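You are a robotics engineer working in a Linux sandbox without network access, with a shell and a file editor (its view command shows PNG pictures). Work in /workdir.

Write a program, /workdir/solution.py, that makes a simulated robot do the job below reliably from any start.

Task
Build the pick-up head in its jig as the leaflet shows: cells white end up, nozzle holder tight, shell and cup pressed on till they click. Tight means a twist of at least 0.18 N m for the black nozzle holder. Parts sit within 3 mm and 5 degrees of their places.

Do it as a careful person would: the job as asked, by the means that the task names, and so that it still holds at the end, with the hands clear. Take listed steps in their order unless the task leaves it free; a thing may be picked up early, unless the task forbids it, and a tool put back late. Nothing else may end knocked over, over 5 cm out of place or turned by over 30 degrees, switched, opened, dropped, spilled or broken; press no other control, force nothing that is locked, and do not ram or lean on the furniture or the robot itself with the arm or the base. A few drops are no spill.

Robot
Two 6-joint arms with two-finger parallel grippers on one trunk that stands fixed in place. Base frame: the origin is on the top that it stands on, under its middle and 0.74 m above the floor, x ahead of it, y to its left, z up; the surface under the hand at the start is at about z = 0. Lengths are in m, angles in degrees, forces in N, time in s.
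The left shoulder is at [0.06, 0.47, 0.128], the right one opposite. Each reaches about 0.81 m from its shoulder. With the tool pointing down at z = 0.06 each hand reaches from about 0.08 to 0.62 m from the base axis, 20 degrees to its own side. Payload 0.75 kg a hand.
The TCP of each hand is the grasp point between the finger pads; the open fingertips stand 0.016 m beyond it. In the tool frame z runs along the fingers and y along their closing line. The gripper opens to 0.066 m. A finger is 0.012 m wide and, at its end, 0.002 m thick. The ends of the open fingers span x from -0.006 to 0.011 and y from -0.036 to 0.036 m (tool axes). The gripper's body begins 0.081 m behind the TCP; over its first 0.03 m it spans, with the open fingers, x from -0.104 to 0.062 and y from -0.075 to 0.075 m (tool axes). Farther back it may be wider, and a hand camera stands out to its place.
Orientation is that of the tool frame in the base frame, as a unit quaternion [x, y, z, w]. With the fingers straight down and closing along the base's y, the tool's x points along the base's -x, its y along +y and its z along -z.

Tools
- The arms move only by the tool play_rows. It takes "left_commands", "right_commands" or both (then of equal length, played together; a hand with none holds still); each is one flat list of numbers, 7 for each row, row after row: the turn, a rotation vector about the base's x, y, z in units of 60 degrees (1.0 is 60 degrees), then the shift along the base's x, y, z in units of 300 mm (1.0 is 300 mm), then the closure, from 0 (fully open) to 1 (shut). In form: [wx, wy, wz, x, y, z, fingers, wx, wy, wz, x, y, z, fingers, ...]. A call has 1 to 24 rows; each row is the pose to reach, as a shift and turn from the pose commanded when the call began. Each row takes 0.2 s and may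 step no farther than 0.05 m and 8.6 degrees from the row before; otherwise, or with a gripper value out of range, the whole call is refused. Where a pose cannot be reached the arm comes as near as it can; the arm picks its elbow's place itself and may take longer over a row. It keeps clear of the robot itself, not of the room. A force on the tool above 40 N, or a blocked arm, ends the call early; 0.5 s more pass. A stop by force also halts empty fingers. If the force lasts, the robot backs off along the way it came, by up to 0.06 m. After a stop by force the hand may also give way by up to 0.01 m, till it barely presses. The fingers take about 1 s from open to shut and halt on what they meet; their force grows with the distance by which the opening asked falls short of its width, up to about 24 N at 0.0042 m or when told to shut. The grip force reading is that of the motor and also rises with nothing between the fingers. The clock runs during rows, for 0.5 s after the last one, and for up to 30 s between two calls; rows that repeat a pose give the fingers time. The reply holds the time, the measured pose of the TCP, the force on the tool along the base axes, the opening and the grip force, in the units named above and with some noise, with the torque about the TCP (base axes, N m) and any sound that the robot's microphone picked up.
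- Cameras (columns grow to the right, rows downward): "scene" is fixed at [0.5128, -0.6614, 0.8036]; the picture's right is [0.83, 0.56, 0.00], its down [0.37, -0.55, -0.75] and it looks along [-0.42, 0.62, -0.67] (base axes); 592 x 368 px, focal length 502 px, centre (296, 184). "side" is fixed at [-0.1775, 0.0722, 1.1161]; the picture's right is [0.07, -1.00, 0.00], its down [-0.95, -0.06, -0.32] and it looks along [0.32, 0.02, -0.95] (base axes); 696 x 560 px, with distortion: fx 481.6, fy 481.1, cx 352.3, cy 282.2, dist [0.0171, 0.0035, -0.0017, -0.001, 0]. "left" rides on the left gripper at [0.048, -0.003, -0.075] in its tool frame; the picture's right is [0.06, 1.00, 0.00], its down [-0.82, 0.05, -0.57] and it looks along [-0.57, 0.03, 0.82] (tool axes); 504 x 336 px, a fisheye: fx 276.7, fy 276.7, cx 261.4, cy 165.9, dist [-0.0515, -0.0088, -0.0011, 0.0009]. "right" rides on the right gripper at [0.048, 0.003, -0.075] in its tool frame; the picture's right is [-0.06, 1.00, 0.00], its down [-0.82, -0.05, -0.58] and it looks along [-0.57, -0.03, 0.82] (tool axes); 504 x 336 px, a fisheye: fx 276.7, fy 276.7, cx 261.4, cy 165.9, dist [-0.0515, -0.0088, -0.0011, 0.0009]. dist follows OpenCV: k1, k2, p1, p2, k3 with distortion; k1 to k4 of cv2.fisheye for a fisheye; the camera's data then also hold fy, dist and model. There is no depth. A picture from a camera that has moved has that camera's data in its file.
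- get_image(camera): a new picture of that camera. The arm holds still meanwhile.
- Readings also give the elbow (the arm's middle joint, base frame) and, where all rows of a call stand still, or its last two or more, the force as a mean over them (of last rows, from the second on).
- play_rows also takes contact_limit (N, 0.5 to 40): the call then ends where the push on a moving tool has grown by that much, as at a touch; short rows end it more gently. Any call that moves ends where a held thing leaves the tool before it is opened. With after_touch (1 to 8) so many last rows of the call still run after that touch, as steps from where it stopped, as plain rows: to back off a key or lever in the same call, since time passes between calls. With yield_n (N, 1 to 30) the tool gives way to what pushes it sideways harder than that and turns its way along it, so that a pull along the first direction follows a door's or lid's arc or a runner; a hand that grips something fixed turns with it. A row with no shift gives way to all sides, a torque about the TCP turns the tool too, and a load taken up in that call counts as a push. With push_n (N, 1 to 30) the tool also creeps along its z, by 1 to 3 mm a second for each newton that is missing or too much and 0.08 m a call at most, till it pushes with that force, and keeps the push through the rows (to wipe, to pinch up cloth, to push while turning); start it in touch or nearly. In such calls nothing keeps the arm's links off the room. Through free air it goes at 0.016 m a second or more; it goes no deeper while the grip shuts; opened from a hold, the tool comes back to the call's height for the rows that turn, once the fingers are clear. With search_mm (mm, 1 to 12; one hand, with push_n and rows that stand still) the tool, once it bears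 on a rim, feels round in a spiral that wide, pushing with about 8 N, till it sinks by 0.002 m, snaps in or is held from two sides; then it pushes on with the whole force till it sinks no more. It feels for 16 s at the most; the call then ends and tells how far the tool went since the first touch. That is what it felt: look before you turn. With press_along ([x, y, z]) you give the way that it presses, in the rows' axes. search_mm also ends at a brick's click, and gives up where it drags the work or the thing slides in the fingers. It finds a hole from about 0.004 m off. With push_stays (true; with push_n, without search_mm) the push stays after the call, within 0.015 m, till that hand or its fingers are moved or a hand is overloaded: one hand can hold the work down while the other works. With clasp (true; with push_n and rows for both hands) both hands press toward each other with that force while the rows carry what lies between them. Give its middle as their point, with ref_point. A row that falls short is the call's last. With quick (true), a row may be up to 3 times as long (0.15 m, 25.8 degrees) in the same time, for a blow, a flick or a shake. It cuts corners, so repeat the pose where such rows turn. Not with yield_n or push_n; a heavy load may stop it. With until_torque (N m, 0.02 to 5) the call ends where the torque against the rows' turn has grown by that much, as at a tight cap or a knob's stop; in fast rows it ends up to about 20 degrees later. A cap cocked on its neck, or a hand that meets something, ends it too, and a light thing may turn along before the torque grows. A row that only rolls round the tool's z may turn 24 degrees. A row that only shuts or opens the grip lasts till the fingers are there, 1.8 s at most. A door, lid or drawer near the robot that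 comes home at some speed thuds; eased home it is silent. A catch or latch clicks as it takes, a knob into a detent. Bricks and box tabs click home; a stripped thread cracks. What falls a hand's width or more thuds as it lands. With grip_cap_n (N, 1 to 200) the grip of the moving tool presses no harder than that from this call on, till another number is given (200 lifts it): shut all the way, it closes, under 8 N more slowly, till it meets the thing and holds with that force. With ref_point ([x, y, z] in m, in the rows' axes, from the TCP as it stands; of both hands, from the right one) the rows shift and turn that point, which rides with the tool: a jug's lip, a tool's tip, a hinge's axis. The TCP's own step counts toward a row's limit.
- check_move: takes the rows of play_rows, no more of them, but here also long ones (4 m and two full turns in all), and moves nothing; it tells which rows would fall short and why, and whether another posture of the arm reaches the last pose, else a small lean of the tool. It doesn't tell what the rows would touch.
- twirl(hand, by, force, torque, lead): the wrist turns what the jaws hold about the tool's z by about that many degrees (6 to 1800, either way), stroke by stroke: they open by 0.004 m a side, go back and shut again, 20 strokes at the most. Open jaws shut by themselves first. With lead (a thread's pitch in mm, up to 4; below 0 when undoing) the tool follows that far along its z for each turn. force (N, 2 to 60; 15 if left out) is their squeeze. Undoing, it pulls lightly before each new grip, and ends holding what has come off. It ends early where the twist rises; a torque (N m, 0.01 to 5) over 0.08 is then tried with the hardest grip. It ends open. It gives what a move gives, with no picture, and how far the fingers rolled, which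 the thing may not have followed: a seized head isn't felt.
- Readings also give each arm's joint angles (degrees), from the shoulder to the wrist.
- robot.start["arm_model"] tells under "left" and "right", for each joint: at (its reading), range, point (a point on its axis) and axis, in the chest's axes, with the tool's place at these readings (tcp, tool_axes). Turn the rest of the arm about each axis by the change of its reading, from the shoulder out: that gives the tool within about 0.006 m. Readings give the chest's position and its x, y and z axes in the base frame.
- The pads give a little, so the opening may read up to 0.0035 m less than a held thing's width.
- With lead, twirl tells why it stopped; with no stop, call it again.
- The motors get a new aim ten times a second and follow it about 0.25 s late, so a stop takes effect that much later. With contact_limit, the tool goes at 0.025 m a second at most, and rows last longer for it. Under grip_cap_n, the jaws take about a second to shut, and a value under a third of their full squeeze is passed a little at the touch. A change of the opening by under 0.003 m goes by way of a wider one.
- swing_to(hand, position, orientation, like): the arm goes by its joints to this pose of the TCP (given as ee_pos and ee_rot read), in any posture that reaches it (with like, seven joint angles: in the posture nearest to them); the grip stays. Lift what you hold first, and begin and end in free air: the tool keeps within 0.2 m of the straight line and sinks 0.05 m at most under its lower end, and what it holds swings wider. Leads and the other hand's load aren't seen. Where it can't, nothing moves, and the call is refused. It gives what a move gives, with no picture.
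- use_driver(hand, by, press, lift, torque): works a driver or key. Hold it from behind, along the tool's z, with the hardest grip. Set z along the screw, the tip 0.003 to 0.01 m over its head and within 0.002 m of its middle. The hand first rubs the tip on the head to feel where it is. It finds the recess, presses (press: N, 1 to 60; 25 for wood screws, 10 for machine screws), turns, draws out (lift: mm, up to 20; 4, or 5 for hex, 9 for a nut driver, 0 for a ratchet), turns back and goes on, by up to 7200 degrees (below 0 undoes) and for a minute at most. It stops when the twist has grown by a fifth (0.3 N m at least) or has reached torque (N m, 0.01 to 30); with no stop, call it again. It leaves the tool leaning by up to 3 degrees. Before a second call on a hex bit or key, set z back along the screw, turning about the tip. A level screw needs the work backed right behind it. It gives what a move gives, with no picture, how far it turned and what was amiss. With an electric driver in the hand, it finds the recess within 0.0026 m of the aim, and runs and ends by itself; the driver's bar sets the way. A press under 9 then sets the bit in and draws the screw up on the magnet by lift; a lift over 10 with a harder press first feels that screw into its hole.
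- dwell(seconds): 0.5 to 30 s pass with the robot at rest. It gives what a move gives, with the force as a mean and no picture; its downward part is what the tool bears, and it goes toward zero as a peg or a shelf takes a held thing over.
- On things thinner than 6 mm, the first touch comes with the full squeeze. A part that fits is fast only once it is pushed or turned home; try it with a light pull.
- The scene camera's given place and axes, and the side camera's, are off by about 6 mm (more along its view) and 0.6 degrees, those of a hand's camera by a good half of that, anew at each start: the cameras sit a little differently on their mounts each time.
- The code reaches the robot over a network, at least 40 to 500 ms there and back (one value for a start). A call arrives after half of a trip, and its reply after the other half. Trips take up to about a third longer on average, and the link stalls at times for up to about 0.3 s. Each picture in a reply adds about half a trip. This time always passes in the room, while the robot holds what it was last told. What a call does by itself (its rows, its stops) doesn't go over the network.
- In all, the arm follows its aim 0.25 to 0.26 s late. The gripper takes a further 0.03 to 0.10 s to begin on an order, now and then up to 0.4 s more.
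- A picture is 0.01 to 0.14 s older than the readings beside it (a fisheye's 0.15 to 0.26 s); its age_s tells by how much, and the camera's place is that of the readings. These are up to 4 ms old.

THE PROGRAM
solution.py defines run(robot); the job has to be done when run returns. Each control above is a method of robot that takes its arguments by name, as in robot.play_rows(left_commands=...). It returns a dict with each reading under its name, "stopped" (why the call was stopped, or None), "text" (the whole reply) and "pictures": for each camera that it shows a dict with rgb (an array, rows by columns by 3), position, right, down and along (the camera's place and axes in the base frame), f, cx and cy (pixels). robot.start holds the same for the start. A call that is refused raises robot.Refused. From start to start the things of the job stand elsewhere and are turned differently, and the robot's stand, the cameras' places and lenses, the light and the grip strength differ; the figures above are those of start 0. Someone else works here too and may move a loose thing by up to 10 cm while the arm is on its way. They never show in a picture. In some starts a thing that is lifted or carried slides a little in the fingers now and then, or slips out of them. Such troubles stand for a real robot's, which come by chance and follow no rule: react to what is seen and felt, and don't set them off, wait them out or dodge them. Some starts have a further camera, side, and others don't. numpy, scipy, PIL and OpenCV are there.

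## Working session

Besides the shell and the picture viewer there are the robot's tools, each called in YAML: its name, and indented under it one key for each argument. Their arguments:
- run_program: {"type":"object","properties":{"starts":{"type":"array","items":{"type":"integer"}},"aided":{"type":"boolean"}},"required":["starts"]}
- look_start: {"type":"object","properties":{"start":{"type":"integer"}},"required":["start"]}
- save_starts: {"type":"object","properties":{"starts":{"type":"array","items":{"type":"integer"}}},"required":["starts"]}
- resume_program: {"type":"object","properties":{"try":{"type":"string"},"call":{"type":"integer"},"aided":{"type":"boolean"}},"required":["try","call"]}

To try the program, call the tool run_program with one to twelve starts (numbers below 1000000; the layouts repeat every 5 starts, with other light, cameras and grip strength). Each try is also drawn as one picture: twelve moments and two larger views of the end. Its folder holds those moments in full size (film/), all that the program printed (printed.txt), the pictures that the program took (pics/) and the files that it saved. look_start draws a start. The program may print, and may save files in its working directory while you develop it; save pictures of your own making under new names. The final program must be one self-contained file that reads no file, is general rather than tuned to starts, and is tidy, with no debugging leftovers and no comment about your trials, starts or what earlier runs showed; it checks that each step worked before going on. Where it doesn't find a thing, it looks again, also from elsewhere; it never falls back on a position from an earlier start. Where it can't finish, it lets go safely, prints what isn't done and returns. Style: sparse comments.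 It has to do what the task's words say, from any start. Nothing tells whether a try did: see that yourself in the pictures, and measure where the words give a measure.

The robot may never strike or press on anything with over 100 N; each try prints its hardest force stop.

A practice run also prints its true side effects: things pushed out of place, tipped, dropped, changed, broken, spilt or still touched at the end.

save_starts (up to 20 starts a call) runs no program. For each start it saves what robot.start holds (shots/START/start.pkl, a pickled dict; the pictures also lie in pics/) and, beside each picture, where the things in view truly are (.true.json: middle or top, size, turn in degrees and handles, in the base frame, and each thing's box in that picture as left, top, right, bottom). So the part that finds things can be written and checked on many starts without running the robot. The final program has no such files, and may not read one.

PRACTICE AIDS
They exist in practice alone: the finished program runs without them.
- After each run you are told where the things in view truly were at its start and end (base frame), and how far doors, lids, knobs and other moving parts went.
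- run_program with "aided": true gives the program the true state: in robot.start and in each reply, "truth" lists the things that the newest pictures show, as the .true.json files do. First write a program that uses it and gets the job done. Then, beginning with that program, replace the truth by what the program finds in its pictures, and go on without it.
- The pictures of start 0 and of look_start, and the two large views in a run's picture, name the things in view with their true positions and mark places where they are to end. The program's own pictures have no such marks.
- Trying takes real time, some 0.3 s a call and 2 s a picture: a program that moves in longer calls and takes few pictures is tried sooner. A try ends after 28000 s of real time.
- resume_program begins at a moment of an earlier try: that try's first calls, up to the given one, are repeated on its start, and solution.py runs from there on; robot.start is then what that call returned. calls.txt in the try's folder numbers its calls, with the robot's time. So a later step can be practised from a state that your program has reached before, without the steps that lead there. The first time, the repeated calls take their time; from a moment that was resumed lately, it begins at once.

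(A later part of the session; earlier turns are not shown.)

```bash
cd /workdir && wc -l src/*.py && cat src/h_job.py
```

```text
   81 src/a_geom.py
  111 src/b_shapes.py
  174 src/c_view.py
  275 src/d_arm.py
  305 src/e_map.py
  121 src/f_room.py
  170 src/g_job.py
  568 src/h_job.py
   63 src/z_dev.py
 1868 total


# Width between the pads, opening to come with, TCP height on the part and its axis ahead of the TCP, how far off that it may be
# held, height of the hold when it lies, lift to clear, and the opening and the height at which the fingertips can push it down.
Grip = namedtuple("Grip", "width opening height ahead play waist lift straddle top")
GRIPS = {"cell": Grip(0.014, 0.03, 0.043, 0.0025, 0.004, 0.036, 0.032, 0.002, 0.0492),
         "pump": Grip(0.0155, 0.031, 0.046, 0.002, 0.003, 0.035, 0.032, 0.008, 0.046),
         "shell": Grip(0.046, 0.064, 0.046, 0.0025, 0.012, 0.04, 0.045, 0.032, 0.0561),
         "filter": Grip(0.014, 0.03, 0.029, 0.004, 0.002, 0.017, 0.025, 0.002, 0.024),
         "seal ring": Grip(0.0045, 0.066, 0.0025, 0.005, 0, 0.0025, 0.025, 0.027, 0.005),
         "nozzle holder": Grip(0.032, 0.054, 0.024, 0.0, 0.004, 0.015, 0.05, 0.022, 0.022),
         "cup": Grip(0.0147, 0.034, 0.019, 0.004, 0.002, 0.008, 0.025, 0.011, 0.018)}
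# The body that takes a part, the part's place in it, how far it goes in from the mouth, and how far the hand goes with it.
Seat = namedtuple("Seat", "base place depth lead_in")
RING_WALL = 0.0152
THREAD = 0.0055
TIGHT = 0.235
RELAY = dict.fromkeys(GRIPS, 7.0) | {"seal ring": 2.5}
PECKS = np.array([[0, 0], [0, 0], [0, 0], [0.8, 0], [-0.8, 0], [0, 0.8], [0, -0.8], [0, 0],
                  [1.1, 1.1], [-1.1, -1.1], [1.1, -1.1], [-1.1, 1.1], [2, 0], [-2, 0], [0, 2], [0, -2]]) * MM


def seat_in(base, x, y, z, depth, lead_in):
    return Seat(base, frame(np.array([x, y, z]) * MM), depth * MM, lead_in * MM)


def holds_on(part):
    """Poses of the hand in a part's own axes, each with its cost."""
    grip, ring = GRIPS[part.kind], part.kind == "seal ring"
    if part.pose[2, 2] < 0.7 and not ring:
        for lean in np.radians([-55, 50, -48, -65, -90, -130]):
            depth = min(TIP, (grip.width / 2 - 0.002 - 0.005 * abs(np.cos(lean))) / abs(np.sin(lean)))
            yield 0.0, frame(UP * grip.waist, rot([0, lean, 0]) @ DOWN) @ frame([-0.0047, 0, depth - TIP])
        return
    ways = [(lean, 0) for lean in (6, 12, 20, 28, 36)] + [(lean, grip.play) for lean in (28, 36, 44)]
    for lean, aside in [(0, 0)] + [(s * lean * DEG, s * aside) for lean, aside in ways for s in (1, -1)]:
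        # The ring would squash, so the fingertips pinch it by its wall, which they hold well only when nearly upright.
        point = np.array([grip.ahead, 0, 0]) + ring * np.array([0, RING_WALL, TIP + 0.003 * abs(np.tan(lean))])
        cost = (lean / ((4.5 if ring else 22) * DEG)) ** 2 + 0.3 * (lean != 0) + 0.5 * (aside != 0)
        yield cost, frame([aside, 0, grip.height], rot([0, lean, 0]) @ DOWN) @ frame(-point)


class Job(Bench):
    def __init__(self, robot):
        super().__init__(robot)
        plate, shell = self.plate, self.shell
        seats = [seat_in(plate, 9.6, 9.5, 6, 13.2, 8), seat_in(plate, 9.6, -9.5, 6, 13.2, 8), seat_in(plate, -9.4, 0, 6.2, 13, 7),
                 seat_in(plate, 0, 0, 12.2, 7, 6), seat_in(shell, 0, 0, 56, 14, 8), seat_in(shell, 0, 0, 56.1, 14, 3),
                 seat_in(shell, 0, 0, 61, 9, 5), seat_in(self.holder, 0, 0, 44.2, 6.8, 6)]
        self.seats, self.to_do = dict(zip(self.parts, seats)), list(self.parts)
        self.seats[plate] = seat_in(self.jig, 0, 0, 8, 0, 0)

    def home(self, part):
        return self.seats[part].base.pose @ self.seats[part].place

    def entry(self, part):
        """A part's pose in its seat when the hand lets it go."""
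        return raised(self.home(part), self.seats[part].depth - self.seats[part].lead_in)

    def awkwardness(self, arm, pose, lift, opening, part, haste=0.05):
        """The cost of having the hand at a pose and lift above it; infinite where the arm cannot."""
        low = arm.joints_for(pose)
        high = None if low is None else arm.joints_for(raised(pose, lift), low)
        if high is None or any(elbow_out(arm, q) > 0 or leave(arm, q, opening) < arm.caution for q in (low, high)):
            return np.inf
        near = [b for b in self.others(part) if part is not self.ring or b not in (self.rest, self.shell, self.filter)]
        strain = (low[5] / (130 * DEG)) ** 4 + (low[3] / (60 * DEG)) ** 2 + max(0, (52 * DEG - high[2]) / (9 * DEG)) ** 2
        crowding = max(self.room.crowding(arm, low, opening, near), self.room.crowding(arm, high, opening))
        return 3 * crowding + 0.3 * strain + 4 * pose[2, 1] ** 2 + haste * abs(low[5] - arm.q[5])

    def best_turn(self, arm, part, held, goal):
        """The cost and the best turn about the vertical for a part, held so, at a goal."""
        grip = GRIPS[part.kind]
        return min((self.awkwardness(arm, goal @ standing(0, 0, turn) @ inv(held), grip.lift, grip.width + 0.008, part)
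                    + 5 * (part is self.shell and turn != 0), turn) for turn in part.turns())

    def plan_grasp(self, arm, part):
        """The cost of taking a part to its seat, or to the other arm, and the hand's pose for it in the part's own axes."""
        grip, best = GRIPS[part.kind], (np.inf, None)
        for cost, hold in holds_on(part):
            onward = None
            for turn in part.turns() if cost < best[0] else []:
                T = standing(0, 0, turn) @ hold
                total = cost + self.awkwardness(arm, part.pose @ T, grip.lift, grip.opening, part)
                if part is self.ring:
                    # A ring that leans on something is free at its low side.
                    total += 4 * (part.pose[2, :2] @ unit(T[:2, 3]) + np.hypot(*part.pose[2, :2]))
                if total < best[0]:
                    if onward is None or part.kind not in ROUND:
                        onward = min(self.best_turn(arm, part, inv(T), self.entry(part))[0], RELAY[part.kind])
                    best = min(best, (total + onward, T), key=lambda c: c[0])
        return best

    def take_hold(self, arm, part):
        """Enters a part as held: the pads have centred it and set it parallel to themselves."""
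        held = inv(arm.pose) @ part.pose
        pivot = apply(held, UP * np.clip(apply(inv(held), [0.004, 0, 0.008])[2], 0, part.height))
        if part.kind in ROUND:
            axis = held[:3, 2]
            turn = np.cross(axis, unit(axis * [1, 0, 1]))
        else:
            face = held[:3, abs(held[1, :2]).argmax()]
            turn = np.cross(face * np.sign(face[1]), [0, 1, 0])
        aside = RING_WALL * (part is self.ring) - pivot[1]
        self.map.put(part, frame([0, aside, 0]) @ swung(held, pivot, turn), np.zeros(6), holder=arm)
        self.map.loosen(part, 0.6 if part is self.ring else 1.0, 0.25)
        arm.load, part.taken, part.fallen = part, True, False
        for group in self.groups:
            for body in [b for b, _ in group if not b.taken] if part in dict(group) else []:
                self.map.loosen(body, 1.5, 0.1)

    def holds(self, arm):
        return abs(arm.opening - GRIPS[arm.load.kind].width) < min(0.004, 0.6 * GRIPS[arm.load.kind].width)

    def check_load(self, arm):
        """Looks at what the hand holds, which may have slid or gone."""
        part = arm.load
        if not self.holds(arm):
            raise Trouble(f"the {part.kind} is not between the fingers")
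        self.map.loosen(part, 0.15, 0.03)
        self.look(arm)

    def fetch(self, part):
        """Takes a part up with the arm that suits it best, and gives that arm."""
        grip = GRIPS[part.kind]
        for _ in range(6):
            if part.place is None:
                self.seek(part)
            if part is self.shell:
                self.square_up(part)
            cost, hold, arm = min((self.plan_grasp(arm, part) + (arm,) for arm in self.arms), key=lambda p: p[0])
            if cost == np.inf:
                raise Trouble(f"the {part.kind} is out of reach")
            say('pick', part.kind, arm.name, round(cost, 2), 'lean', np.arccos(-hold[2, 2]) / DEG, 'yaw', heading(part.pose @ hold) / DEG + 180)
            self.engage(arm)
            arm.closure = 1 - grip.opening / FULL_OPENING
            planned = part.pose
            self.travel(arm, raised(part.pose @ hold, grip.lift + 0.01), stay_up=True)
            view = self.look(arm)
            if (view.match.get(part) or 0) < 0.45:
                self.map.forget(part)
                self.spot(view, part)
                continue
            if np.linalg.norm(gap(part.pose, planned)[:3]) > 0.012:
                continue
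            self.travel(arm, raised(part.pose @ hold, grip.lift))
            if not self.sees(arm, part) or self.awkwardness(arm, part.pose @ hold, grip.lift, grip.opening, part) > 1.5 * cost + 2:
                continue
            if part is self.ring:
                self.widen_gap(arm, hold)
            arm.sink(raised(part.pose @ hold, 0.01), 1.5 * MM)
            if not self.sees(arm, part):
                continue
            arm.sink(raised(part.pose @ hold, 0.004), 0.8 * MM)
            arm.sink(part.pose @ hold, 0.8 * MM)
            arm.grip(0)
            if part is self.ring:
                self.deepen_pinch(arm, part.pose @ hold)
            self.take_hold(arm, part)
            say(' held', arm.opening, arm.reply[arm.name + '_grip_force'], part.place[:3, 3] / MM, part.place[:2, 2] / DEG)
            arm.glide(raised(arm.pose, grip.lift), 0.004)
            self.check_load(arm)
            return arm
        raise Trouble(f"the {part.kind} could not be picked up")

    def widen_gap(self, arm, hold):
        """Pushes the ring against the pin of its rest, so that a finger fits in at the other side."""
        ring = self.ring
        if ring.pose[2, 3] > 0.009 and ring.pose[2, 2] > 0.99:
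            arm.sink(ring.pose @ hold @ frame([0, 0.0045, 0.003]), 2 * MM)
            arm.grip(0.043)
            ring.place = frame(-0.007 * arm.pose[:3, 1]) @ ring.place
            self.map.loosen(ring, 2, 0.1)
            arm.glide(raised(arm.pose, 0.035), 0.008)
            self.look(arm)
        arm.closure = 1 - 0.0102 / FULL_OPENING
        arm.glide(raised(ring.pose @ hold, 0.022), 0.008)
        self.look(arm)

    def deepen_pinch(self, arm, goal):
        """Takes the ring anew where the fingers, which have now centred it, stopped too high to hold it well."""
        for _ in range(3):
            short = gap(arm.pose, goal)[2]
            if short > 0.0006:
                say('  deepen', short, arm.opening, arm.force)
                arm.grip(0.009)
                arm.sink(raised(arm.pose, -short - 0.0005), MM)
                arm.grip(0)

    def square_up(self, part):
        """Counts a square part's turn from the side that is nearest to its seat's."""
        turn = heading(inv(self.home(part)) @ part.pose)
        part.place = part.pose = part.pose @ standing(0, 0, wrap(turn, np.pi / 2) - turn)

    def carry(self, arm, part, goal):
        """Brings a held part to a little above a goal, looking at both on the way down."""
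        height = self.headroom(arm, goal() @ inv(part.place))
        self.travel(arm, raised(goal() @ inv(part.place), 0.01), stay_up=True)
        self.check_load(arm)
        for level in np.linspace(height, 0.022, int(height / 0.04) + 2)[1:]:
            arm.glide(raised(goal() @ inv(part.place), level), 0.008)
            self.check_load(arm)

    def lower(self, arm, part, goal, depth):
        """Lowers a held part on a goal and that far beyond, or till it meets something. Gives how far beyond it got."""
        arm.sink(raised(goal() @ inv(part.place), 0.012), 1.5 * MM)
        self.check_load(arm)
        arm.sink(raised(goal() @ inv(part.place), 0.004), 0.9 * MM)
        free = arm.force[2]
        for _ in range(30):
            miss = gap(arm.pose @ part.place, goal())[:3]
            say('  step', miss / MM, arm.force, tail(arm.reply))
            if miss[2] < -depth or arm.force[2] > free + 3:
                break
            arm.shove(np.r_[-0.5 * miss[:2] * (miss[2] > -0.002), -0.0013, 0, 0, 0])
        return -miss[2]

    def set_down(self, arm):
        """Puts what a hand holds on a free spot of the table: upright, or else with its top toward the shoulder."""
        part, plans = arm.load, []
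        spots = [np.array([x, y, 0]) for x in (0.15, 0.12, 0.09, 0.03, -0.02) for y in np.arange(-0.27, 0.28, 0.03)]
        spots.sort(key=lambda spot: np.linalg.norm(spot - [0.14, 0, 0]))
        for spot in spots:
            room = min(b.distance(spot + UP * 0.005) for b in self.others(part)) - part.radius
            if len(plans) < 16 and room > 0.022 and np.linalg.norm(spot) > 0.08:
                back = arm.shoulder - spot
                for toll, yaw, stance in zip((0, 7), (heading(self.home(part)), np.arctan2(back[1], back[0])), part.stances()):
                    goal = standing(*spot[:2], yaw) @ stance
                    cost, turn = self.best_turn(arm, part, part.place, goal)
                    plans.append((cost + toll + 0.05 / room + 0.1 * len(plans), goal @ standing(0, 0, turn)))
        cost, goal = min(plans, key=lambda p: p[0], default=(np.inf, None))
        if cost == np.inf:
            raise Trouble(f"there is no room to set the {part.kind} down")
        say('set down', part.kind, cost, goal[:3, 3] / MM, goal[2, 2])
        self.carry(arm, part, lambda: goal)
        self.lower(arm, part, lambda: goal, 0.005)
        level = np.array([1, 1, 0, 0, 0, 1])
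        pose = nudged(goal, gap(arm.pose @ part.place, goal) * level)
        self.let_go(arm)
        self.map.put(part, pose, spread(2, 0.1, 0.1, 2), self.map.hand_rows(arm, arm.q, pose[:3, 3]) * level[:, None])
        self.back_off(arm, GRIPS[part.kind].lift)

    def insert(self, arm, part, turn):
        """Feels a held part into the mouth of its seat; where it meets the rim, lifts it and tries again."""
        seat = self.seats[part]

        def mouth(aside=(0, 0)):
            return frame([*aside, seat.depth]) @ self.home(part) @ standing(0, 0, turn)

        self.carry(arm, part, mouth)
        arm.heard = []
        for aside in PECKS:
            depth = self.lower(arm, part, lambda: mouth(aside), seat.lead_in)
            if part is self.shell and abs(depth) < 0.004 and not arm.clicked:
                arm.feel(0.003, 12)
                depth = -gap(arm.pose @ part.place, mouth())[2]
            if depth > min(0.5 * seat.lead_in, 0.004) or arm.clicked or part in (self.ring, self.holder, self.cup):
                return
            self.map.loosen(part, 0.7, 0.1)
            arm.glide(raised(mouth() @ inv(part.place), max(0.018, 0.012 - depth)), 0.008)
        raise Trouble(f"the {part.kind} does not go in")

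    def press(self, arm, point, force):
        """Presses down, harder step by step, till something clicks or the force is reached."""
        for _ in range(int(force / 2)):
< truncated lines 277-279 >
            say('  press', gap(arm.pose, frame(point))[:3] / MM, arm.force, tail(arm.reply))

    def let_go(self, arm):
        arm.relax()
        arm.grip(arm.opening + min(0.008, arm.opening))
        arm.load = None

    def back_off(self, arm, lift):
        arm.glide(raised(arm.pose, lift), 0.006)
        arm.grip(FULL_OPENING)

    def enter_seated(self, part, pose, sigma):
        """Enters a part as being in its seat, turned as in this pose."""
        seat, turn = self.seats[part], heading(inv(self.home(part)) @ pose)
        turn -= 0 if part.kind in ROUND else wrap(turn, np.pi / 2)
        self.map.put_on(part, seat.base, seat.place @ standing(0, 0, turn), sigma)
        part.seated, part.fallen, part.missed = True, False, 0

    def deliver(self, part):
        """Takes a part to its seat and lets it go there, or sets it down for a better hold."""
        arm = self.fetch(part)
        cost, turn = self.best_turn(arm, part, part.place, self.entry(part))
        say('insert', part.kind, round(cost, 2))
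        if cost > RELAY[part.kind] * (1 + part.relays):
            part.relays += 1
            return self.set_down(arm)
        self.insert(arm, part, turn)
        if part in (self.shell, self.cup):
            self.press(arm, (arm.pose @ part.place)[:3, 3], 15)
        part.clicked, pose = arm.clicked, arm.pose @ part.place
        self.let_go(arm)
        self.enter_seated(part, pose, spread(0.4, 3, 0.7, 0.5))
        self.back_off(arm, GRIPS[part.kind].lift)

    def vantage(self, part, tried):
        """Brings a hand to where its camera looks at a part's place aslant, between the open fingers, from a new side."""
        spots = apply(self.home(part), np.outer(np.linspace(0.4, 1, 5), UP * part.height))
        front = [b for b in self.others(part) if b is not self.seats[part].base]
        poses = [pointing_down(spots[-1] + UP * 0.045, yaw) @ frame([0.05, 0, 0]) for yaw in ALL_ROUND[::3]]
        plans = [(self.awkwardness(arm, pose, 0.01, FULL_OPENING, None, 0.5) + 3 * hidden((pose @ arm.mount)[:3, 3], spots, front).mean()
                  + sum(4 * max(0, 1 - abs(wrap(heading(pose) - yaw))) for yaw in tried) + 4 * self.parked(arm), arm, pose)
                 for arm in self.arms for pose in poses]
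        _, arm, pose = min(plans, key=lambda p: p[0])
        tried.append(heading(pose))
        self.engage(arm)
        arm.closure = 0.0
        self.travel(arm, pose)
        return arm

    def inspect(self, part):
        """Looks how a part sits. Gives the nudge from its place, or None if it is not at its seat."""
        seat, tried = self.seats[part], []
        home = seat.place @ standing(0, 0, heading(inv(self.home(part)) @ part.pose))
        guesses = [(raised(home, h), spread(0.3, 1.0, 0.5, 0.5)) for h in np.arange(0, seat.depth + 0.002, 0.003)]
        askew = [(nudged(home, np.r_[0, 0, seat.depth, rot(UP * a)[:, 0] * 15 * DEG]), spread(2.5, 3, 6, 2)) for a in ALL_ROUND[::9]]
        if part is self.plate:
            guesses = askew = [(home @ standing(0, 0, turn), spread(0.4, 0.1, 0.03, 0.7)) for turn in part.turns()]
        if part is self.cup:
            guesses = [(home, spread(0.3, 0.3, 4, 0.5)), (raised(home, seat.depth), spread(1, 0.7, 5, 0.5))]
        if part is self.ring:
            guesses += [(nudged(home, np.r_[0, 0, 0.0095, rot(UP * a)[:, 0] * tilt * DEG]), spread(1, 0.7, 4, 0.5))
                        for a in ALL_ROUND[::9] for tilt in (17, 31)]
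            guesses += [(raised(home, seat.depth), spread(2.5, 0.5, 3, 0.5))]
        while len(tried) < 3:
            self.map.put_on(part, seat.base, home, spread(0.4, 3, 0.7, 0.5))
            arm = self.vantage(part, tried)
            self.map.forget(part)
            view = self.look(arm)
            found = self.map.choose(view, part, seat.base, guesses) or len(tried) == 3 and self.map.choose(view, part, seat.base, askew)
            cv2.imwrite(f'i{len(LOG):03d}.jpg', overlay(view, self.map.known))
            say(' result', found and gap(part.pose, seat.base.pose @ home) / U6, truth(part.kind.split()[-1]))
            if found:
                return gap(part.pose, seat.base.pose @ home)
        part.seated = part.clicked = False
        return None

    def push_down(self, part, force):
        """Presses a part into its seat with both fingertips, one of them on its high side."""
        straddle, top = GRIPS[part.kind][-2:]
        placed = inv(self.home(part)) @ part.pose
        rim = apply(placed, [rot(UP * a)[:, 0] * (straddle / 2 + 0.002) + UP * top for a in ALL_ROUND])
        crest = rim[(rim[:, 2] - np.hypot(*rim[:, :2].T)).argmax()]
        high, side = max(crest[2] - top, 0), heading(self.home(part)) + np.arctan2(crest[1], crest[0])
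        # Where the ring hangs on the neck's top, the backs of the fingers first ease it over the edge.
        overhang = np.hypot(*apply(placed, UP * top / 2)[:2]) + RING_WALL * (1 - placed[2, 2])
        if part is self.ring and high > 0.01 and overhang > 0.0019:
            straddle, top, high = 0.0165, self.seats[part].depth, max(high + top - self.seats[part].depth, 0)
        plans = []
        for arm in self.arms:
            for turn in np.radians([90, -90, 70, -70, 110, -110, 45, -45, 135, -135]):
                pose = pointing_down(apply(self.home(part), UP * top), side + turn) @ frame([-0.004, 0, -TIP])
                cost = self.awkwardness(arm, pose, 0.04, straddle, part)
                plans.append((cost + 2 * np.cos(turn) ** 2 + 2 * self.parked(arm), arm, inv(self.home(part)) @ pose))
        cost, arm, hold = min(plans, key=lambda p: p[0])
        say('push', part.kind, cost, arm.name, side / DEG, 'overhang', overhang, high)
        self.engage(arm)
        arm.closure, arm.heard = 1 - straddle / FULL_OPENING, []
        self.travel(arm, raised(self.home(part) @ hold, high + 0.025))
        self.look(arm)
        arm.sink(raised(self.home(part) @ hold, high + 0.005), 0.7 * MM)
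        free = arm.force[2]
        for _ in range(20):
            miss = gap(arm.pose, self.home(part) @ hold)[:3]
            say('  step', miss / MM, arm.force, tail(arm.reply))
            if miss[2] < 0.0015 * (part is self.ring) or arm.force[2] > free + 5 or arm.clicked:
                break
            arm.shove(np.r_[-0.5 * miss[:2], -0.0015, 0, 0, 0])
        if part is not self.ring:
            self.press(arm, apply(self.home(part), UP * top), force)
        arm.relax()
        arm.grip(straddle + 0.0035)
        part.clicked = part.clicked or arm.clicked
        self.back_off(arm, 0.02 + part.height - top + high + 0.02 * (part is self.ring))

    def settle(self, part):
        """Sees to it that a part that was let go sits in its place. False if it is not there."""
        # The cup can click on askew, so it always gets one more push after its click.
        level = part is not self.cup
        for force in (15, 18, 24, 30, 30, None):
            off = self.inspect(part)
            if off is None:
                return False
            if np.hypot(*off[3:5]) > 11 * DEG and part is not self.ring and not part.clicked:
                part.seated, part.fallen = False, True
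                return False
            fast = part.clicked or part not in (self.shell, self.cup) or force is None
            if off[2] < 0.0025 + THREAD * (part is self.holder) and np.hypot(*off[3:5]) < 4 * DEG and fast and (level or force is None):
                return True
            if force:
                self.push_down(part, force)
                level = level or fast
        raise Trouble(f"the {part.kind} does not go home")

    def plan_strokes(self):
        """The arm, the hand's first pose in the holder's axes and the length of the strokes that turn it."""
        holder, plans = self.holder, []
        holds = [pointing_down(UP * 0.0225, -yaw) for yaw in ALL_ROUND[::3]]
        for arm in self.arms:
            costs = np.tile([self.awkwardness(arm, holder.pose @ hold, 0.035, 0.046, holder, 0) for hold in holds], 2)
            for span in (4, 8, 12):
                plans += [(costs[k:k + span + 2].max() - 0.04 * span + 0.1 * self.parked(arm), arm, hold, span * 15 * DEG)
                          for k, hold in enumerate(holds)]
        cost, arm, hold, stroke = min(plans, key=lambda p: p[0])
        say('strokes', cost, arm.name, stroke / DEG)
        if cost == np.inf:
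            raise Trouble("the nozzle holder is out of reach")
        return arm, hold, stroke

    def centre_on(self, arm, part, hold):
        """Brings the open fingers down round a part."""
        for height, tolerance in ((0.012, 1.5 * MM), (0, 0.7 * MM)):
            if not self.sees(arm, part):
                raise Trouble(f"the {part.kind} is not where it was")
            arm.sink(raised(part.pose @ hold, height), tolerance)
        arm.relax()

    def screw_down(self):
        """Runs the holder down its thread in slow strokes and tightens it."""
        holder = self.holder
        arm, hold, stroke = self.plan_strokes()
        self.engage(arm)
        arm.closure, arm.heard = 1 - 0.046 / FULL_OPENING, []
        self.travel(arm, raised(holder.pose @ hold, 0.035))
        arm.roll(3 * DEG)
        idle = arm.twist(10)
        self.centre_on(arm, holder, hold)
        first = arm.q[5]
        for _ in range(int(5 * 2 * np.pi / stroke) + 4):
            tight = self.stroke(arm, first - stroke, idle)
            arm.grip(0.046)
            if tight:
                return self.back_off(arm, 0.045)
            arm.roll(arm.q[5] - first)
            self.map.loosen(holder, 0.1, 0.5)
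            self.look(arm)
            miss = gap(arm.pose, holder.pose @ hold)
            if np.hypot(*miss[:2]) > 1.3 * MM or abs(miss[2]) > 3 * MM:
                arm.glide(raised(holder.pose @ hold, 0.03), 0.008)
                self.centre_on(arm, holder, hold)
        raise Trouble("the nozzle holder does not come tight")

    def stroke(self, arm, end, idle):
        """Turns the holder with a light grip till the wrist is at this angle. True if it has come tight."""
        arm.grip(0, 12)
        if abs(arm.opening - GRIPS[self.holder.kind].width) > 0.002:
            return False
        for turn in np.diff(np.linspace(end, arm.q[5], int((arm.q[5] - end) / (50 * DEG)) + 2)):
            free = arm.roll(turn, 2.7 * DEG, until_torque=0.09)
            say(' roll', arm.q[5] / DEG, gap(arm.pose, self.holder.pose)[:3] / MM, arm.force, arm.reply[arm.name + '_wrist_torque'][2], arm.opening, tail(arm.reply))
            if not free or arm.twist(3) - idle > 0.085:
                return self.tighten(arm, idle)
        return False

    def tighten(self, arm, idle):
        """Turns on in small steps till the twist is well over what is asked, pressing so that the shell stays on."""
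        arm.grip(0)
        arm.lean_on(arm.pose[:3, 3], 9)
        for step in range(20):
            arm.roll(1.3 * DEG)
            twist = arm.twist(4) - idle
            if twist > TIGHT:
                twist = (twist + arm.twist(4) - idle) / 2
            say('  tighten', arm.q[5] / DEG, '%.3f' % twist, gap(arm.pose, self.holder.pose)[:3] / MM, arm.force, arm.heard)
            if twist > TIGHT or twist < 0.05 and step > 3:
                break
        if arm.heard[-1:] == ["pop"]:
            self.press(arm, arm.pose[:3, 3], 20)
        arm.relax()
        return twist > TIGHT

    def fasten(self):
        """Screws the holder on and sees that it is down on the ring."""
        checkpoint(self, 'screw')
        self.screw_down()
        off = self.inspect(self.holder)
        if off is None or off[2] > 0.003:
            raise Trouble("the nozzle holder is not down on the ring")

    def recover(self):
        """Gets the hands empty and clear after something went wrong."""
        for arm in self.arms:
            arm.dwell()
            part = arm.load
            if part and not self.holds(arm):
                arm.load, pose = None, arm.pose @ part.place
                self.map.forget(part)
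                if np.hypot(*gap(pose, self.home(part))[:2]) < 0.015:
                    self.enter_seated(part, pose, spread(0.4, 3, 0.7, 0.5))
            if arm.load:
                self.set_down(arm)
            elif not self.parked(arm):
                self.let_go(arm)
                self.back_off(arm, max(self.headroom(arm, arm.pose), 0.005))

    def mount(self, part):
        """Brings a part to its place and makes sure of it, whatever goes wrong on the way."""
        shaken = False
        for _ in range(10):
            try:
                if shaken:
                    self.recover()
                    shaken = False
                if not part.seated:
                    self.deliver(part)
                if part.seated and self.settle(part):
                    if part is self.holder:
                        self.fasten()
                    return self.enter_seated(part, part.pose, spread(0.15, 0.2, 0.1, 0.3))
            except Trouble as trouble:
                print(f"Fitting the {part.kind}: {trouble}.")
                say('TROUBLE', trouble, 'call', len(LOG))
                shaken = True
        raise Trouble(f"the {part.kind} could not be fitted")

    def build(self):
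        if self.plate.place is None or self.inspect(self.plate) is None:
            self.seek(self.plate)
            if self.inspect(self.plate) is None:
                raise Trouble("the end plate is not in the jig")
        self.plate.seated = True
        for arm in self.arms:
            # The bench ends at a wall to the left of the leaflet.
            if arm.side == self.room.side:
                arm.elbow_room = JIG_TO_WALL - abs(arm.shoulder[1] - self.jig.pose[1, 3]) - 0.035
        covers = {self.shell: self.parts[:3], self.holder: [self.filter, self.ring]}
        while self.to_do:
            checkpoint(self, str(8 - len(self.to_do)))
            for earlier in covers.get(self.to_do[0], []):
                if earlier.missed > 1:
                    self.mount(earlier)
            self.mount(self.to_do[0])
            self.to_do.pop(0)

    def withdraw(self):
        """Leaves the hands empty and clear, whatever state the job is in."""
        with suppress(Trouble):
            if self.to_do:
                self.recover()
        for arm in self.arms:
            with suppress(Trouble):
                if arm.load:
                    for _ in range(100):
                        if arm.force[2] < 6:
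                            arm.shove(np.r_[0, 0, -0.003, 0, 0, 0])
                    self.let_go(arm)
                    self.back_off(arm, 0.05)
                if not self.parked(arm):
                    self.park(arm)


def run(robot):
    job = Job(robot)
    try:
        job.survey()
        job.build()
        print("The pick-up head is built.")
    except Trouble as trouble:
        print(f"Gave up: {trouble}. Not fitted: {', '.join(part.kind for part in job.to_do)}.")
    finally:
        job.withdraw()
```

```bash
cd /workdir && cat src/a_geom.py src/b_shapes.py src/c_view.py
```

```text
"""Builds the pick-up head: cells, pump, shell, filter, seal ring, nozzle holder and cup.

The parts are tracked as solid models in the hand cameras. Every picture refines a map of the
parts and a model of how far each hand truly is from its readings.
"""
import re
from collections import namedtuple
from contextlib import suppress

import cv2
import numpy as np
from scipy.spatial.transform import Rotation

MM = 0.001
DEG = np.pi / 180
UP = np.array([0.0, 0.0, 1.0])


def skew(v):
    return np.array([[0, -v[2], v[1]], [v[2], 0, -v[0]], [-v[1], v[0], 0]])


def rot(w):
    angle = np.linalg.norm(w)
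    if angle < 1e-12:
        return np.eye(3)
    k = skew(np.asarray(w) / angle)
    return np.eye(3) + np.sin(angle) * k + (1 - np.cos(angle)) * k @ k


def rotvec(R):
    return Rotation.from_matrix(R).as_rotvec()


def unit(v):
    return v / (np.linalg.norm(v, axis=-1, keepdims=True) + 1e-12)


def wrap(angle, period=2 * np.pi):
    return (angle + period / 2) % period - period / 2


def frame(p=(0, 0, 0), R=np.eye(3)):
    T = np.eye(4)
    T[:3, :3], T[:3, 3] = R, p
    return T


def inv(T):
    return frame(-T[:3, :3].T @ T[:3, 3], T[:3, :3].T)


def apply(T, X):
    return np.asarray(X) @ T[:3, :3].T + T[:3, 3]


def nudged(T, d):
    """T shifted by d[:3] and turned about its own origin by d[3:], in the outer axes."""
    return frame(T[:3, 3] + d[:3], rot(d[3:]) @ T[:3, :3])


def gap(A, B):
    """The nudge that takes B to A."""
    return np.r_[A[:3, 3] - B[:3, 3], rotvec(A[:3, :3] @ B[:3, :3].T)]


def lever(r):
    """Maps a nudge to the nudge that it gives a point r away."""
    M = np.eye(6)
    M[:3, 3:] = -skew(r)
    return M


def standing(x, y, yaw=0.0, z=0.0):
    return frame([x, y, z], rot(UP * yaw))


def heading(T):
    return np.arctan2(T[1, 0], T[0, 0])


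# Colours under the light that gives the table its colour here.
COLOURS = dict(table=(168, 138, 112), steel=(112, 109, 105), grey=(122, 119, 116), blue=(40, 60, 96),
               hole=(14, 13, 13), white=(178, 171, 165), purple=(78, 38, 118), black=(36, 34, 31),
               yellow=(172, 147, 52), green=(45, 115, 60), red=(140, 47, 30), brass=(150, 108, 28),
               mirror=(70, 70, 75), bore=(50, 46, 42), shade=(140, 125, 110), violet=(62, 48, 72))
MATERIALS = list(COLOURS)


def tone(rgb):
    """Log brightness and two log colour ratios."""
    v = np.log(np.asarray(rgb, np.float32) + 10)
    return np.stack([v.mean(-1), v[..., 0] - v[..., 1], v[..., 2] - v[..., 1]], -1)


PLAIN_TABLE = tone((165, 138, 115))
TABLE, WHITE, BLACK, MIRROR, SHADE = (MATERIALS.index(m) for m in ("table", "white", "black", "mirror", "shade"))
TONES = tone(list(COLOURS.values()))
SPREADS = np.c_[np.full(len(TONES), 0.4), np.repeat(0.06 + 0.17 * np.hypot(*TONES[:, 1:].T)[:, None], 2, 1)]
SPREADS[[MATERIALS.index(m) for m in ("steel", "bore", "violet")], 0] = 0.6
SPREADS[[MATERIALS.index(m) for m in ("hole", "black", "bore")], 1:] = 0.12
SPREADS[TABLE] = 0.5, 0.075, 0.075
SPREADS[MIRROR] = 1.5, 1, 1
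SPREADS[SHADE] = 0.6, 0.15, 0.15


class Solid:
    """An upright prism or cone with a rounded rectangle for its section; sizes are given in mm."""

    def __init__(self, material, z0, z1, r, r_top=None, half=(0, 0), at=(0, 0), bore=0, sunk=False):
        self.material = MATERIALS.index(material)
        self.z0, self.z1, self.r = z0 * MM, z1 * MM, r * MM
        self.slope = 0.0 if r_top is None else (r_top - r) / (z1 - z0)
        self.half, self.at = np.array(half) * MM, np.array(at) * MM
        self.bore, self.flat = bore * MM, z1 - z0 < 0.3
        self.rims = (self.z1,) if self.flat or sunk else (self.z1, self.z0)
        a = np.linspace(0, 2 * np.pi, 24 if r else 4, endpoint=False)
        n = np.c_[np.cos(a), np.sin(a)]
        self.normals = np.vstack([np.c_[n, np.full(len(n), -self.slope)], UP, -UP])
        self.limits = np.r_[n @ self.at + abs(n) @ self.half + self.r - self.slope * self.z0, self.z1, -self.z0]
        self.middle = np.r_[self.at, (self.z0 + self.z1) / 2]
        self.reach = np.hypot(np.hypot(*self.half) + max(self.r, self.radius(self.z1)), (self.z1 - self.z0) / 2)

    def radius(self, z):
        return self.r + self.slope * (z - self.z0)

    def distance(self, X):
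        side = np.linalg.norm((abs(X[..., :2] - self.at) - self.half).clip(0), axis=-1) - self.radius(X[..., 2].clip(self.z0, self.z1))
        end = np.maximum(self.z0 - X[..., 2], X[..., 2] - self.z1)
        return np.hypot(side.clip(0), end.clip(0)) + np.maximum(side, end).clip(None, 0)

    def cast(self, eye, rays):
        """Distance along each ray to this solid, and whether it meets an end face."""
        depth, on_end = np.full(len(rays), np.inf), np.zeros(len(rays), bool)
        to = self.middle - eye
        near = np.flatnonzero(to @ to - (rays @ to) ** 2 < self.reach ** 2 * 1.05)
        if len(near):
            rate = rays[near] @ self.normals.T
            t = (self.limits - self.normals @ eye) / np.where(abs(rate) < 1e-9, 1e-9, rate)
            enter, leave = np.where(rate < -1e-9, t, -np.inf), np.where(rate < -1e-9, np.inf, t).min(1)
            first = enter.max(1)
            inside = [np.hypot(*(eye + rays[near] * t[:, None])[:, :2].T) < self.bore for t in (first, leave.clip(-9, 9))]
            depth[near] = np.where((first < leave) & (first > 0) & ~(inside[0] & inside[1]), first, np.inf)
            on_end[near] = enter.argmax(1) >= len(self.normals) - 2
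        return depth, on_end

    def edges(self, eye, step):
        """Points and tangents along the rims and along the outline seen from the eye."""
        signs = np.array([[1, 1], [-1, 1], [-1, -1], [1, -1]])
        spine, normal = [], []
        arcs = int(self.radius(self.middle[2]) * np.pi / 2 / step + 0.7)
        for k in range(4):
            a, b = signs[k - 1] * self.half, signs[k] * self.half
            count = int(np.linalg.norm(b - a) / step)
            spine += [a + (b - a) * ((np.arange(count) + 0.5) / max(count, 1))[:, None], np.tile(b, (arcs, 1))]
            normal += [np.full(count, k), k + (np.arange(arcs) + 0.5) / max(arcs, 1)]
        spine, a = np.vstack(spine) + self.at, np.concatenate(normal) * np.pi / 2
        n = np.c_[np.cos(a), np.sin(a)]
        rims = [(self.radius(z), z) for z in self.rims] + [(self.bore, z) for z in self.rims if self.bore]
        points = [np.c_[spine + n * r, np.full(len(n), z)] for r, z in rims]
        tangents = [np.c_[-n[:, 1], n[:, 0], 0 * a]] * len(rims)
        count = int((self.z1 - self.z0) / step)
        if count:
            a = (np.arange(180) + 0.5) * 2 * DEG
            n = np.c_[np.cos(a), np.sin(a)]
            spine = self.at + np.sign(n) * self.half
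            facing = ((eye[:2] - spine) * n).sum(1) > self.radius(eye[2])
            z = self.z0 + (self.z1 - self.z0) * (np.arange(count) + 0.5) / count
            for i in np.flatnonzero(facing != np.roll(facing, 1)):
                points.append(np.c_[spine[i] + n[i] * self.radius(z)[:, None], z])
                tangents.append(np.tile(unit(np.r_[n[i] * self.slope, 1]), (count, 1)))
        return np.vstack(points), np.vstack(tangents)


SHAPES = {
    "jig": [Solid("steel", 0, 8, 0, half=(49.6, 59.6), sunk=True)]
    + [Solid("blue", 8, 16.2, 0, half=(4.85, 17.9), at=(s * 28.45, 0)) for s in (-1, 1)]
    + [Solid("blue", 8, 16.2, 0, half=(17.9, 4.85), at=(0, s * 28.45)) for s in (-1, 1)],
    "end plate": [Solid("grey", 0, 13, 4.5, half=(18.5, 18.5), sunk=True), Solid("grey", 13, 19.2, 0, half=(20.2, 20.2), sunk=True),
                  Solid("hole", 19.2, 19.25, 7.26, at=(9.6, 9.5)), Solid("hole", 19.2, 19.25, 7.26, at=(9.6, -9.5)),
                  Solid("hole", 19.2, 19.25, 8.0, at=(-9.4, 0))],
    "rack": [Solid("blue", 0, 13, 0, half=(90, 19.9))],
    "rest": [Solid("blue", 0, 4, 27), Solid("blue", 4, 12, 14), Solid("blue", 12, 16, 9)],
    "cell": [Solid("purple", 0, 39.5, 7.1), Solid("white", 39.5, 49.2, 7.1),
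             Solid("violet", 49.2, 49.25, 4.0), Solid("white", 49.25, 50.5, 2.8, sunk=True)],
    "pump": [Solid("mirror", 0, 26.6, 7.7), Solid("black", 26.6, 46, 7.7), Solid("black", 46, 52, 2.5)],
    "shell": [Solid("white", 0, 56.1, 4.5, half=(18.4, 18.4)), Solid("white", 56.1, 70, 12.3), Solid("bore", 70, 70.05, 7.2)],
    "filter": [Solid("yellow", 0, 24, 7)],
    "seal ring": [Solid("green", 0, 5, 17.8, bore=12.8)],
    "nozzle holder": [Solid("black", 0, 22, 16.2), Solid("black", 22, 44.2, 8.6, 7.2), Solid("brass", 44.2, 51, 3.3)],
    "cup": [Solid("red", 0, 9.2, 7.55), Solid("red", 9.2, 18, 7.55, 8.85)],
}
class View:
    """One picture, its lens and the pose of its camera."""

    def __init__(self, picture):
        self.rgb = picture["rgb"]
        axes = np.array([picture["right"], picture["down"], picture["along"]], float).T
        self.pose = frame(picture["position"], Rotation.from_matrix(axes).as_matrix())
        self.focal = np.array([picture["f"], picture.get("fy", picture["f"])])
        self.centre = np.array([picture["cx"], picture["cy"]])
        self.k = np.r_[picture.get("dist", []), np.zeros(5)]
        self.fisheye = picture.get("model") == "fisheye"
        self.smooth = cv2.GaussianBlur(self.rgb.astype(np.float32), (0, 0), 0.7)
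        self.clear = np.zeros(self.rgb.shape[:2], np.uint8)
        self.clear[3:-3, 3:-3] = 1
        if self.fisheye:
            rows, cols = np.indices(self.clear.shape)
            self.clear[np.hypot(cols - self.centre[0], rows - self.centre[1]) > 0.93 * self.focal[0]] = 0
        self.tones = tone(self.smooth)

    def balance(self, cast):
        """Takes the camera's colour cast and the exposure out of the tones, going by the table."""
        off = self.tones[::4, ::4][self.clear[::4, ::4] > 0] - PLAIN_TABLE
        bare = (np.hypot(*(off - cast)[:, 1:].T) < 0.05) & (abs(off - cast)[:, 0] < 0.6)
        self.tones -= (np.median(off[bare], 0) if bare.sum() > 200 else cast).astype(np.float32)

    def pixels(self, X):
        """Pixels of points given in the camera's axes."""
        k = self.k
        if self.fisheye:
            r = np.hypot(X[..., 0], X[..., 1]) + 1e-12
            t = np.minimum(np.arctan2(r, X[..., 2]), 1.4)
            s = t * t
            bent = t * (1 + s * (k[0] + s * (k[1] + s * (k[2] + s * k[3]))))
            return X[..., :2] * (bent / r)[..., None] * self.focal + self.centre
        x, y = np.moveaxis(X[..., :2] / np.maximum(X[..., 2:], 1e-3), -1, 0)
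        s = np.minimum(x * x + y * y, 2)
        g = 1 + s * (k[0] + s * (k[1] + s * k[4]))
        bent = [x * g + 2 * k[2] * x * y + k[3] * (s + 2 * x * x), y * g + k[2] * (s + 2 * y * y) + 2 * k[3] * x * y]
        return np.stack(bent, -1) * self.focal + self.centre

    def project(self, X):
        return self.pixels(apply(inv(self.pose), X))

    def rays(self, uv):
        aim = (np.asarray(uv, float) - self.centre) / self.focal
        m = aim
        for _ in range(6):
            t = np.linalg.norm(m, axis=-1, keepdims=True) + 1e-12
            X = np.concatenate([m * np.sin(t) / t, np.cos(t)] if self.fisheye else [m, np.ones_like(t)], -1)
            m = m + aim - (self.pixels(X) - self.centre) / self.focal
        return unit(X) @ self.pose[:3, :3].T

    def ground(self, uv, z):
        ray, eye = self.rays(uv), self.pose[:3, 3]
        return eye + ray * ((z - eye[2]) / np.minimum(ray[..., 2], -1e-3))[..., None]

    @staticmethod
    def sample(image, uv, mode=cv2.INTER_LINEAR):
        if not uv.size:
            return np.zeros(uv.shape[:-1] + image.shape[2:], image.dtype)
        count = uv.size // 2
        grid = np.resize(np.clip(uv, -9, 9999).astype(np.float32), (count // 256 + 1, 256, 2))
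        values = cv2.remap(image, grid, None, mode).reshape((-1,) + image.shape[2:])
        return values[:count].reshape(uv.shape[:-1] + image.shape[2:])

    def sees(self, uv):
        return self.sample(self.clear, uv, cv2.INTER_NEAREST) > 0

    def normals(self, X, tangents):
        uv = self.project(X)
        t = unit(self.project(X + 1e-4 * tangents) - uv)
        return uv, np.stack([-t[..., 1], t[..., 0]], -1)

    def slopes(self, X, normals, origin):
        """How far each point goes along its normal in the picture for a nudge about the origin."""
        uv = self.project(X)
        g = np.stack([((self.project(X + 1e-5 * e) - uv) * normals).sum(1) / 1e-5 for e in np.eye(3)], 1)
        return np.c_[g, np.cross(X - origin, g)]


def likeness(tones, material):
    return np.exp(-0.5 * (((tones - TONES[material]) / SPREADS[material]) ** 2).sum(-1) - 2.0 * (material == MIRROR))


def contrast(tones, inner, outer):
    """From 1 where the tones are those of the inner material to -1 where they are the outer one's."""
    a, b = likeness(tones, inner), likeness(tones, outer)
    return (a - b) / (a + b + 0.01)


def boundary(first, second, inner, outer):
    """How much the tones on the two sides of an edge look like these materials. Black is darker than anything."""
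    plain = (contrast(first, inner, outer) - contrast(second, inner, outer)) / 2
    sign = (inner == BLACK) * 1.0 - (outer == BLACK)
    dark = likeness(np.where(sign[..., None] > 0, first, second), BLACK) ** 0.5
    return np.where(sign, np.maximum(plain, dark * (2 * sign * (second - first)[..., 0]).clip(-1, 0.8)), plain)


class Edges:
    """The visible edges of a body, with the materials that lie on their two sides."""

    def __init__(self, view, body, others=(), spacing=3.0):
        eye = view.pose[:3, 3]
        near = apply(inv(body.pose), eye)
        found = [s.edges(near, spacing * np.linalg.norm(s.middle - near) / view.focal[0]) for s in body.solids]
        self.view = view
        self.local, self.tangents = (np.vstack(part) for part in zip(*found))
        self.source = np.concatenate([np.full(len(X), i) for i, (X, _) in enumerate(found)])
        self.inner = self.outer = self.outward = self.source
        self.keep(view.sees(view.project(self.placed(body.pose)[0])))
        X, t = self.placed(body.pose)
        uv, n = view.normals(X, t)
        rays = view.rays(np.vstack([uv - 1.8 * n, uv + 1.8 * n, uv]))
        solids = [(b, s) for b in [body] + [b for b in others if b is not body] for s in b.solids]
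        depth, hit, on_end = np.full(len(rays), np.inf), np.full(len(rays), -1), np.zeros(len(rays), bool)
        for i, (b, solid) in enumerate(solids):
            d, end = solid.cast(apply(inv(b.pose), eye), rays @ b.pose[:3, :3])
            nearer = d < depth
            depth[nearer], hit[nearer], on_end[nearer] = d[nearer], i, end[nearer]
        depth, hit, on_end = (a.reshape(3, -1) for a in (depth, hit, on_end))
        self.inner, self.outer = np.array([s.material for _, s in solids] + [0])[hit[:2]]
        own = hit[:2] == self.source
        self.outward = own[0] * 1.0 - own[1]
        ahead = np.linalg.norm(X - eye, axis=1) - depth
        crease = (self.inner == WHITE) & own.all(0) & (on_end[0] != on_end[1])
        distinct = (((TONES[self.inner] - TONES[self.outer]) / SPREADS[self.inner]) ** 2).sum(1) > 2
        distinct |= (self.inner == MIRROR) != (self.outer == MIRROR)
        # A white wall in the shade takes on the table's colour, so any line may be its edge.
        wall = np.array([s.material == WHITE and s.half.any() for _, s in solids] + [False])[hit[:2]] & ~on_end[:2]
        shaded = wall.any(0) & np.isin([self.inner, self.outer], (WHITE, TABLE)).all(0)
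        self.inner[shaded] = self.outer[shaded] = SHADE
        self.keep(own.any(0) & (ahead[2] < 2 * MM) & (own | (ahead[:2] < 4 * MM)).all(0) & (distinct | crease))

    def __len__(self):
        return len(self.local)

    def keep(self, mask):
        for name in ("local", "tangents", "source", "inner", "outer", "outward"):
            setattr(self, name, getattr(self, name)[mask])

    def placed(self, pose):
        return apply(pose, self.local), self.tangents @ pose[:3, :3].T

    def agreement(self, pose, nudges, side=2.0):
        """How well the picture shows these edges for each nudge of the body's pose."""
        view = self.view
        R = Rotation.from_rotvec(nudges[:, 3:]).as_matrix() @ pose[:3, :3]
        X = self.local @ R.transpose(0, 2, 1) + (pose[:3, 3] + nudges[:, :3])[:, None]
        uv, n = view.normals(X, self.tangents @ R.transpose(0, 2, 1))
        match = boundary(*(view.sample(view.tones, uv + s * n) for s in (-side, side)), self.inner, self.outer)
        telling = self.inner != self.outer
        seen = view.sees(uv) & telling
        return (match * seen).sum(-1) / np.maximum(seen.sum(-1), 0.7 * telling.sum() + 2)

    def measure(self, pose, width):
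        """The best matching edge in the picture within width pixels: place, normal and weight."""
        view = self.view
        uv, n = view.normals(*self.placed(pose))
        s = np.arange(-width - 2, width + 2.01, 0.5)
        line = uv[:, None] + s[:, None] * n[:, None]
        rgb, tones = view.sample(view.smooth, line), view.sample(view.tones, line)
        inner, outer = self.inner[:, None], self.outer[:, None]
        same = likeness(tones, inner) ** 0.3
        match = np.where(inner == outer, 0.6 * same[:, :-8] * same[:, 8:], boundary(tones[:, :-8], tones[:, 8:], inner, outer))
        slope = np.linalg.norm(rgb[:, 2:] - rgb[:, :-2], axis=-1)
        a, b, c = slope[:, 2:-4], slope[:, 3:-3], slope[:, 4:-2]
        s, clear = s[4:-4], view.sees(line)
        merit = match.clip(0) * b / (b + 7) * (b >= a) * (b > c) * clear[:, :-8] * clear[:, 8:]
        pick = np.arange(len(uv)), (merit * np.exp(-0.5 * (s / width) ** 2)).argmax(1)
        a, b, c = a[pick], b[pick], c[pick]
        offset = s[pick[1]] + (0.25 * (a - c) / np.minimum(a - 2 * b + c, -1e-6)).clip(-0.25, 0.25)
        return uv + offset[:, None] * n, n, np.where(merit[pick] > 0.12, merit[pick], 0)
```

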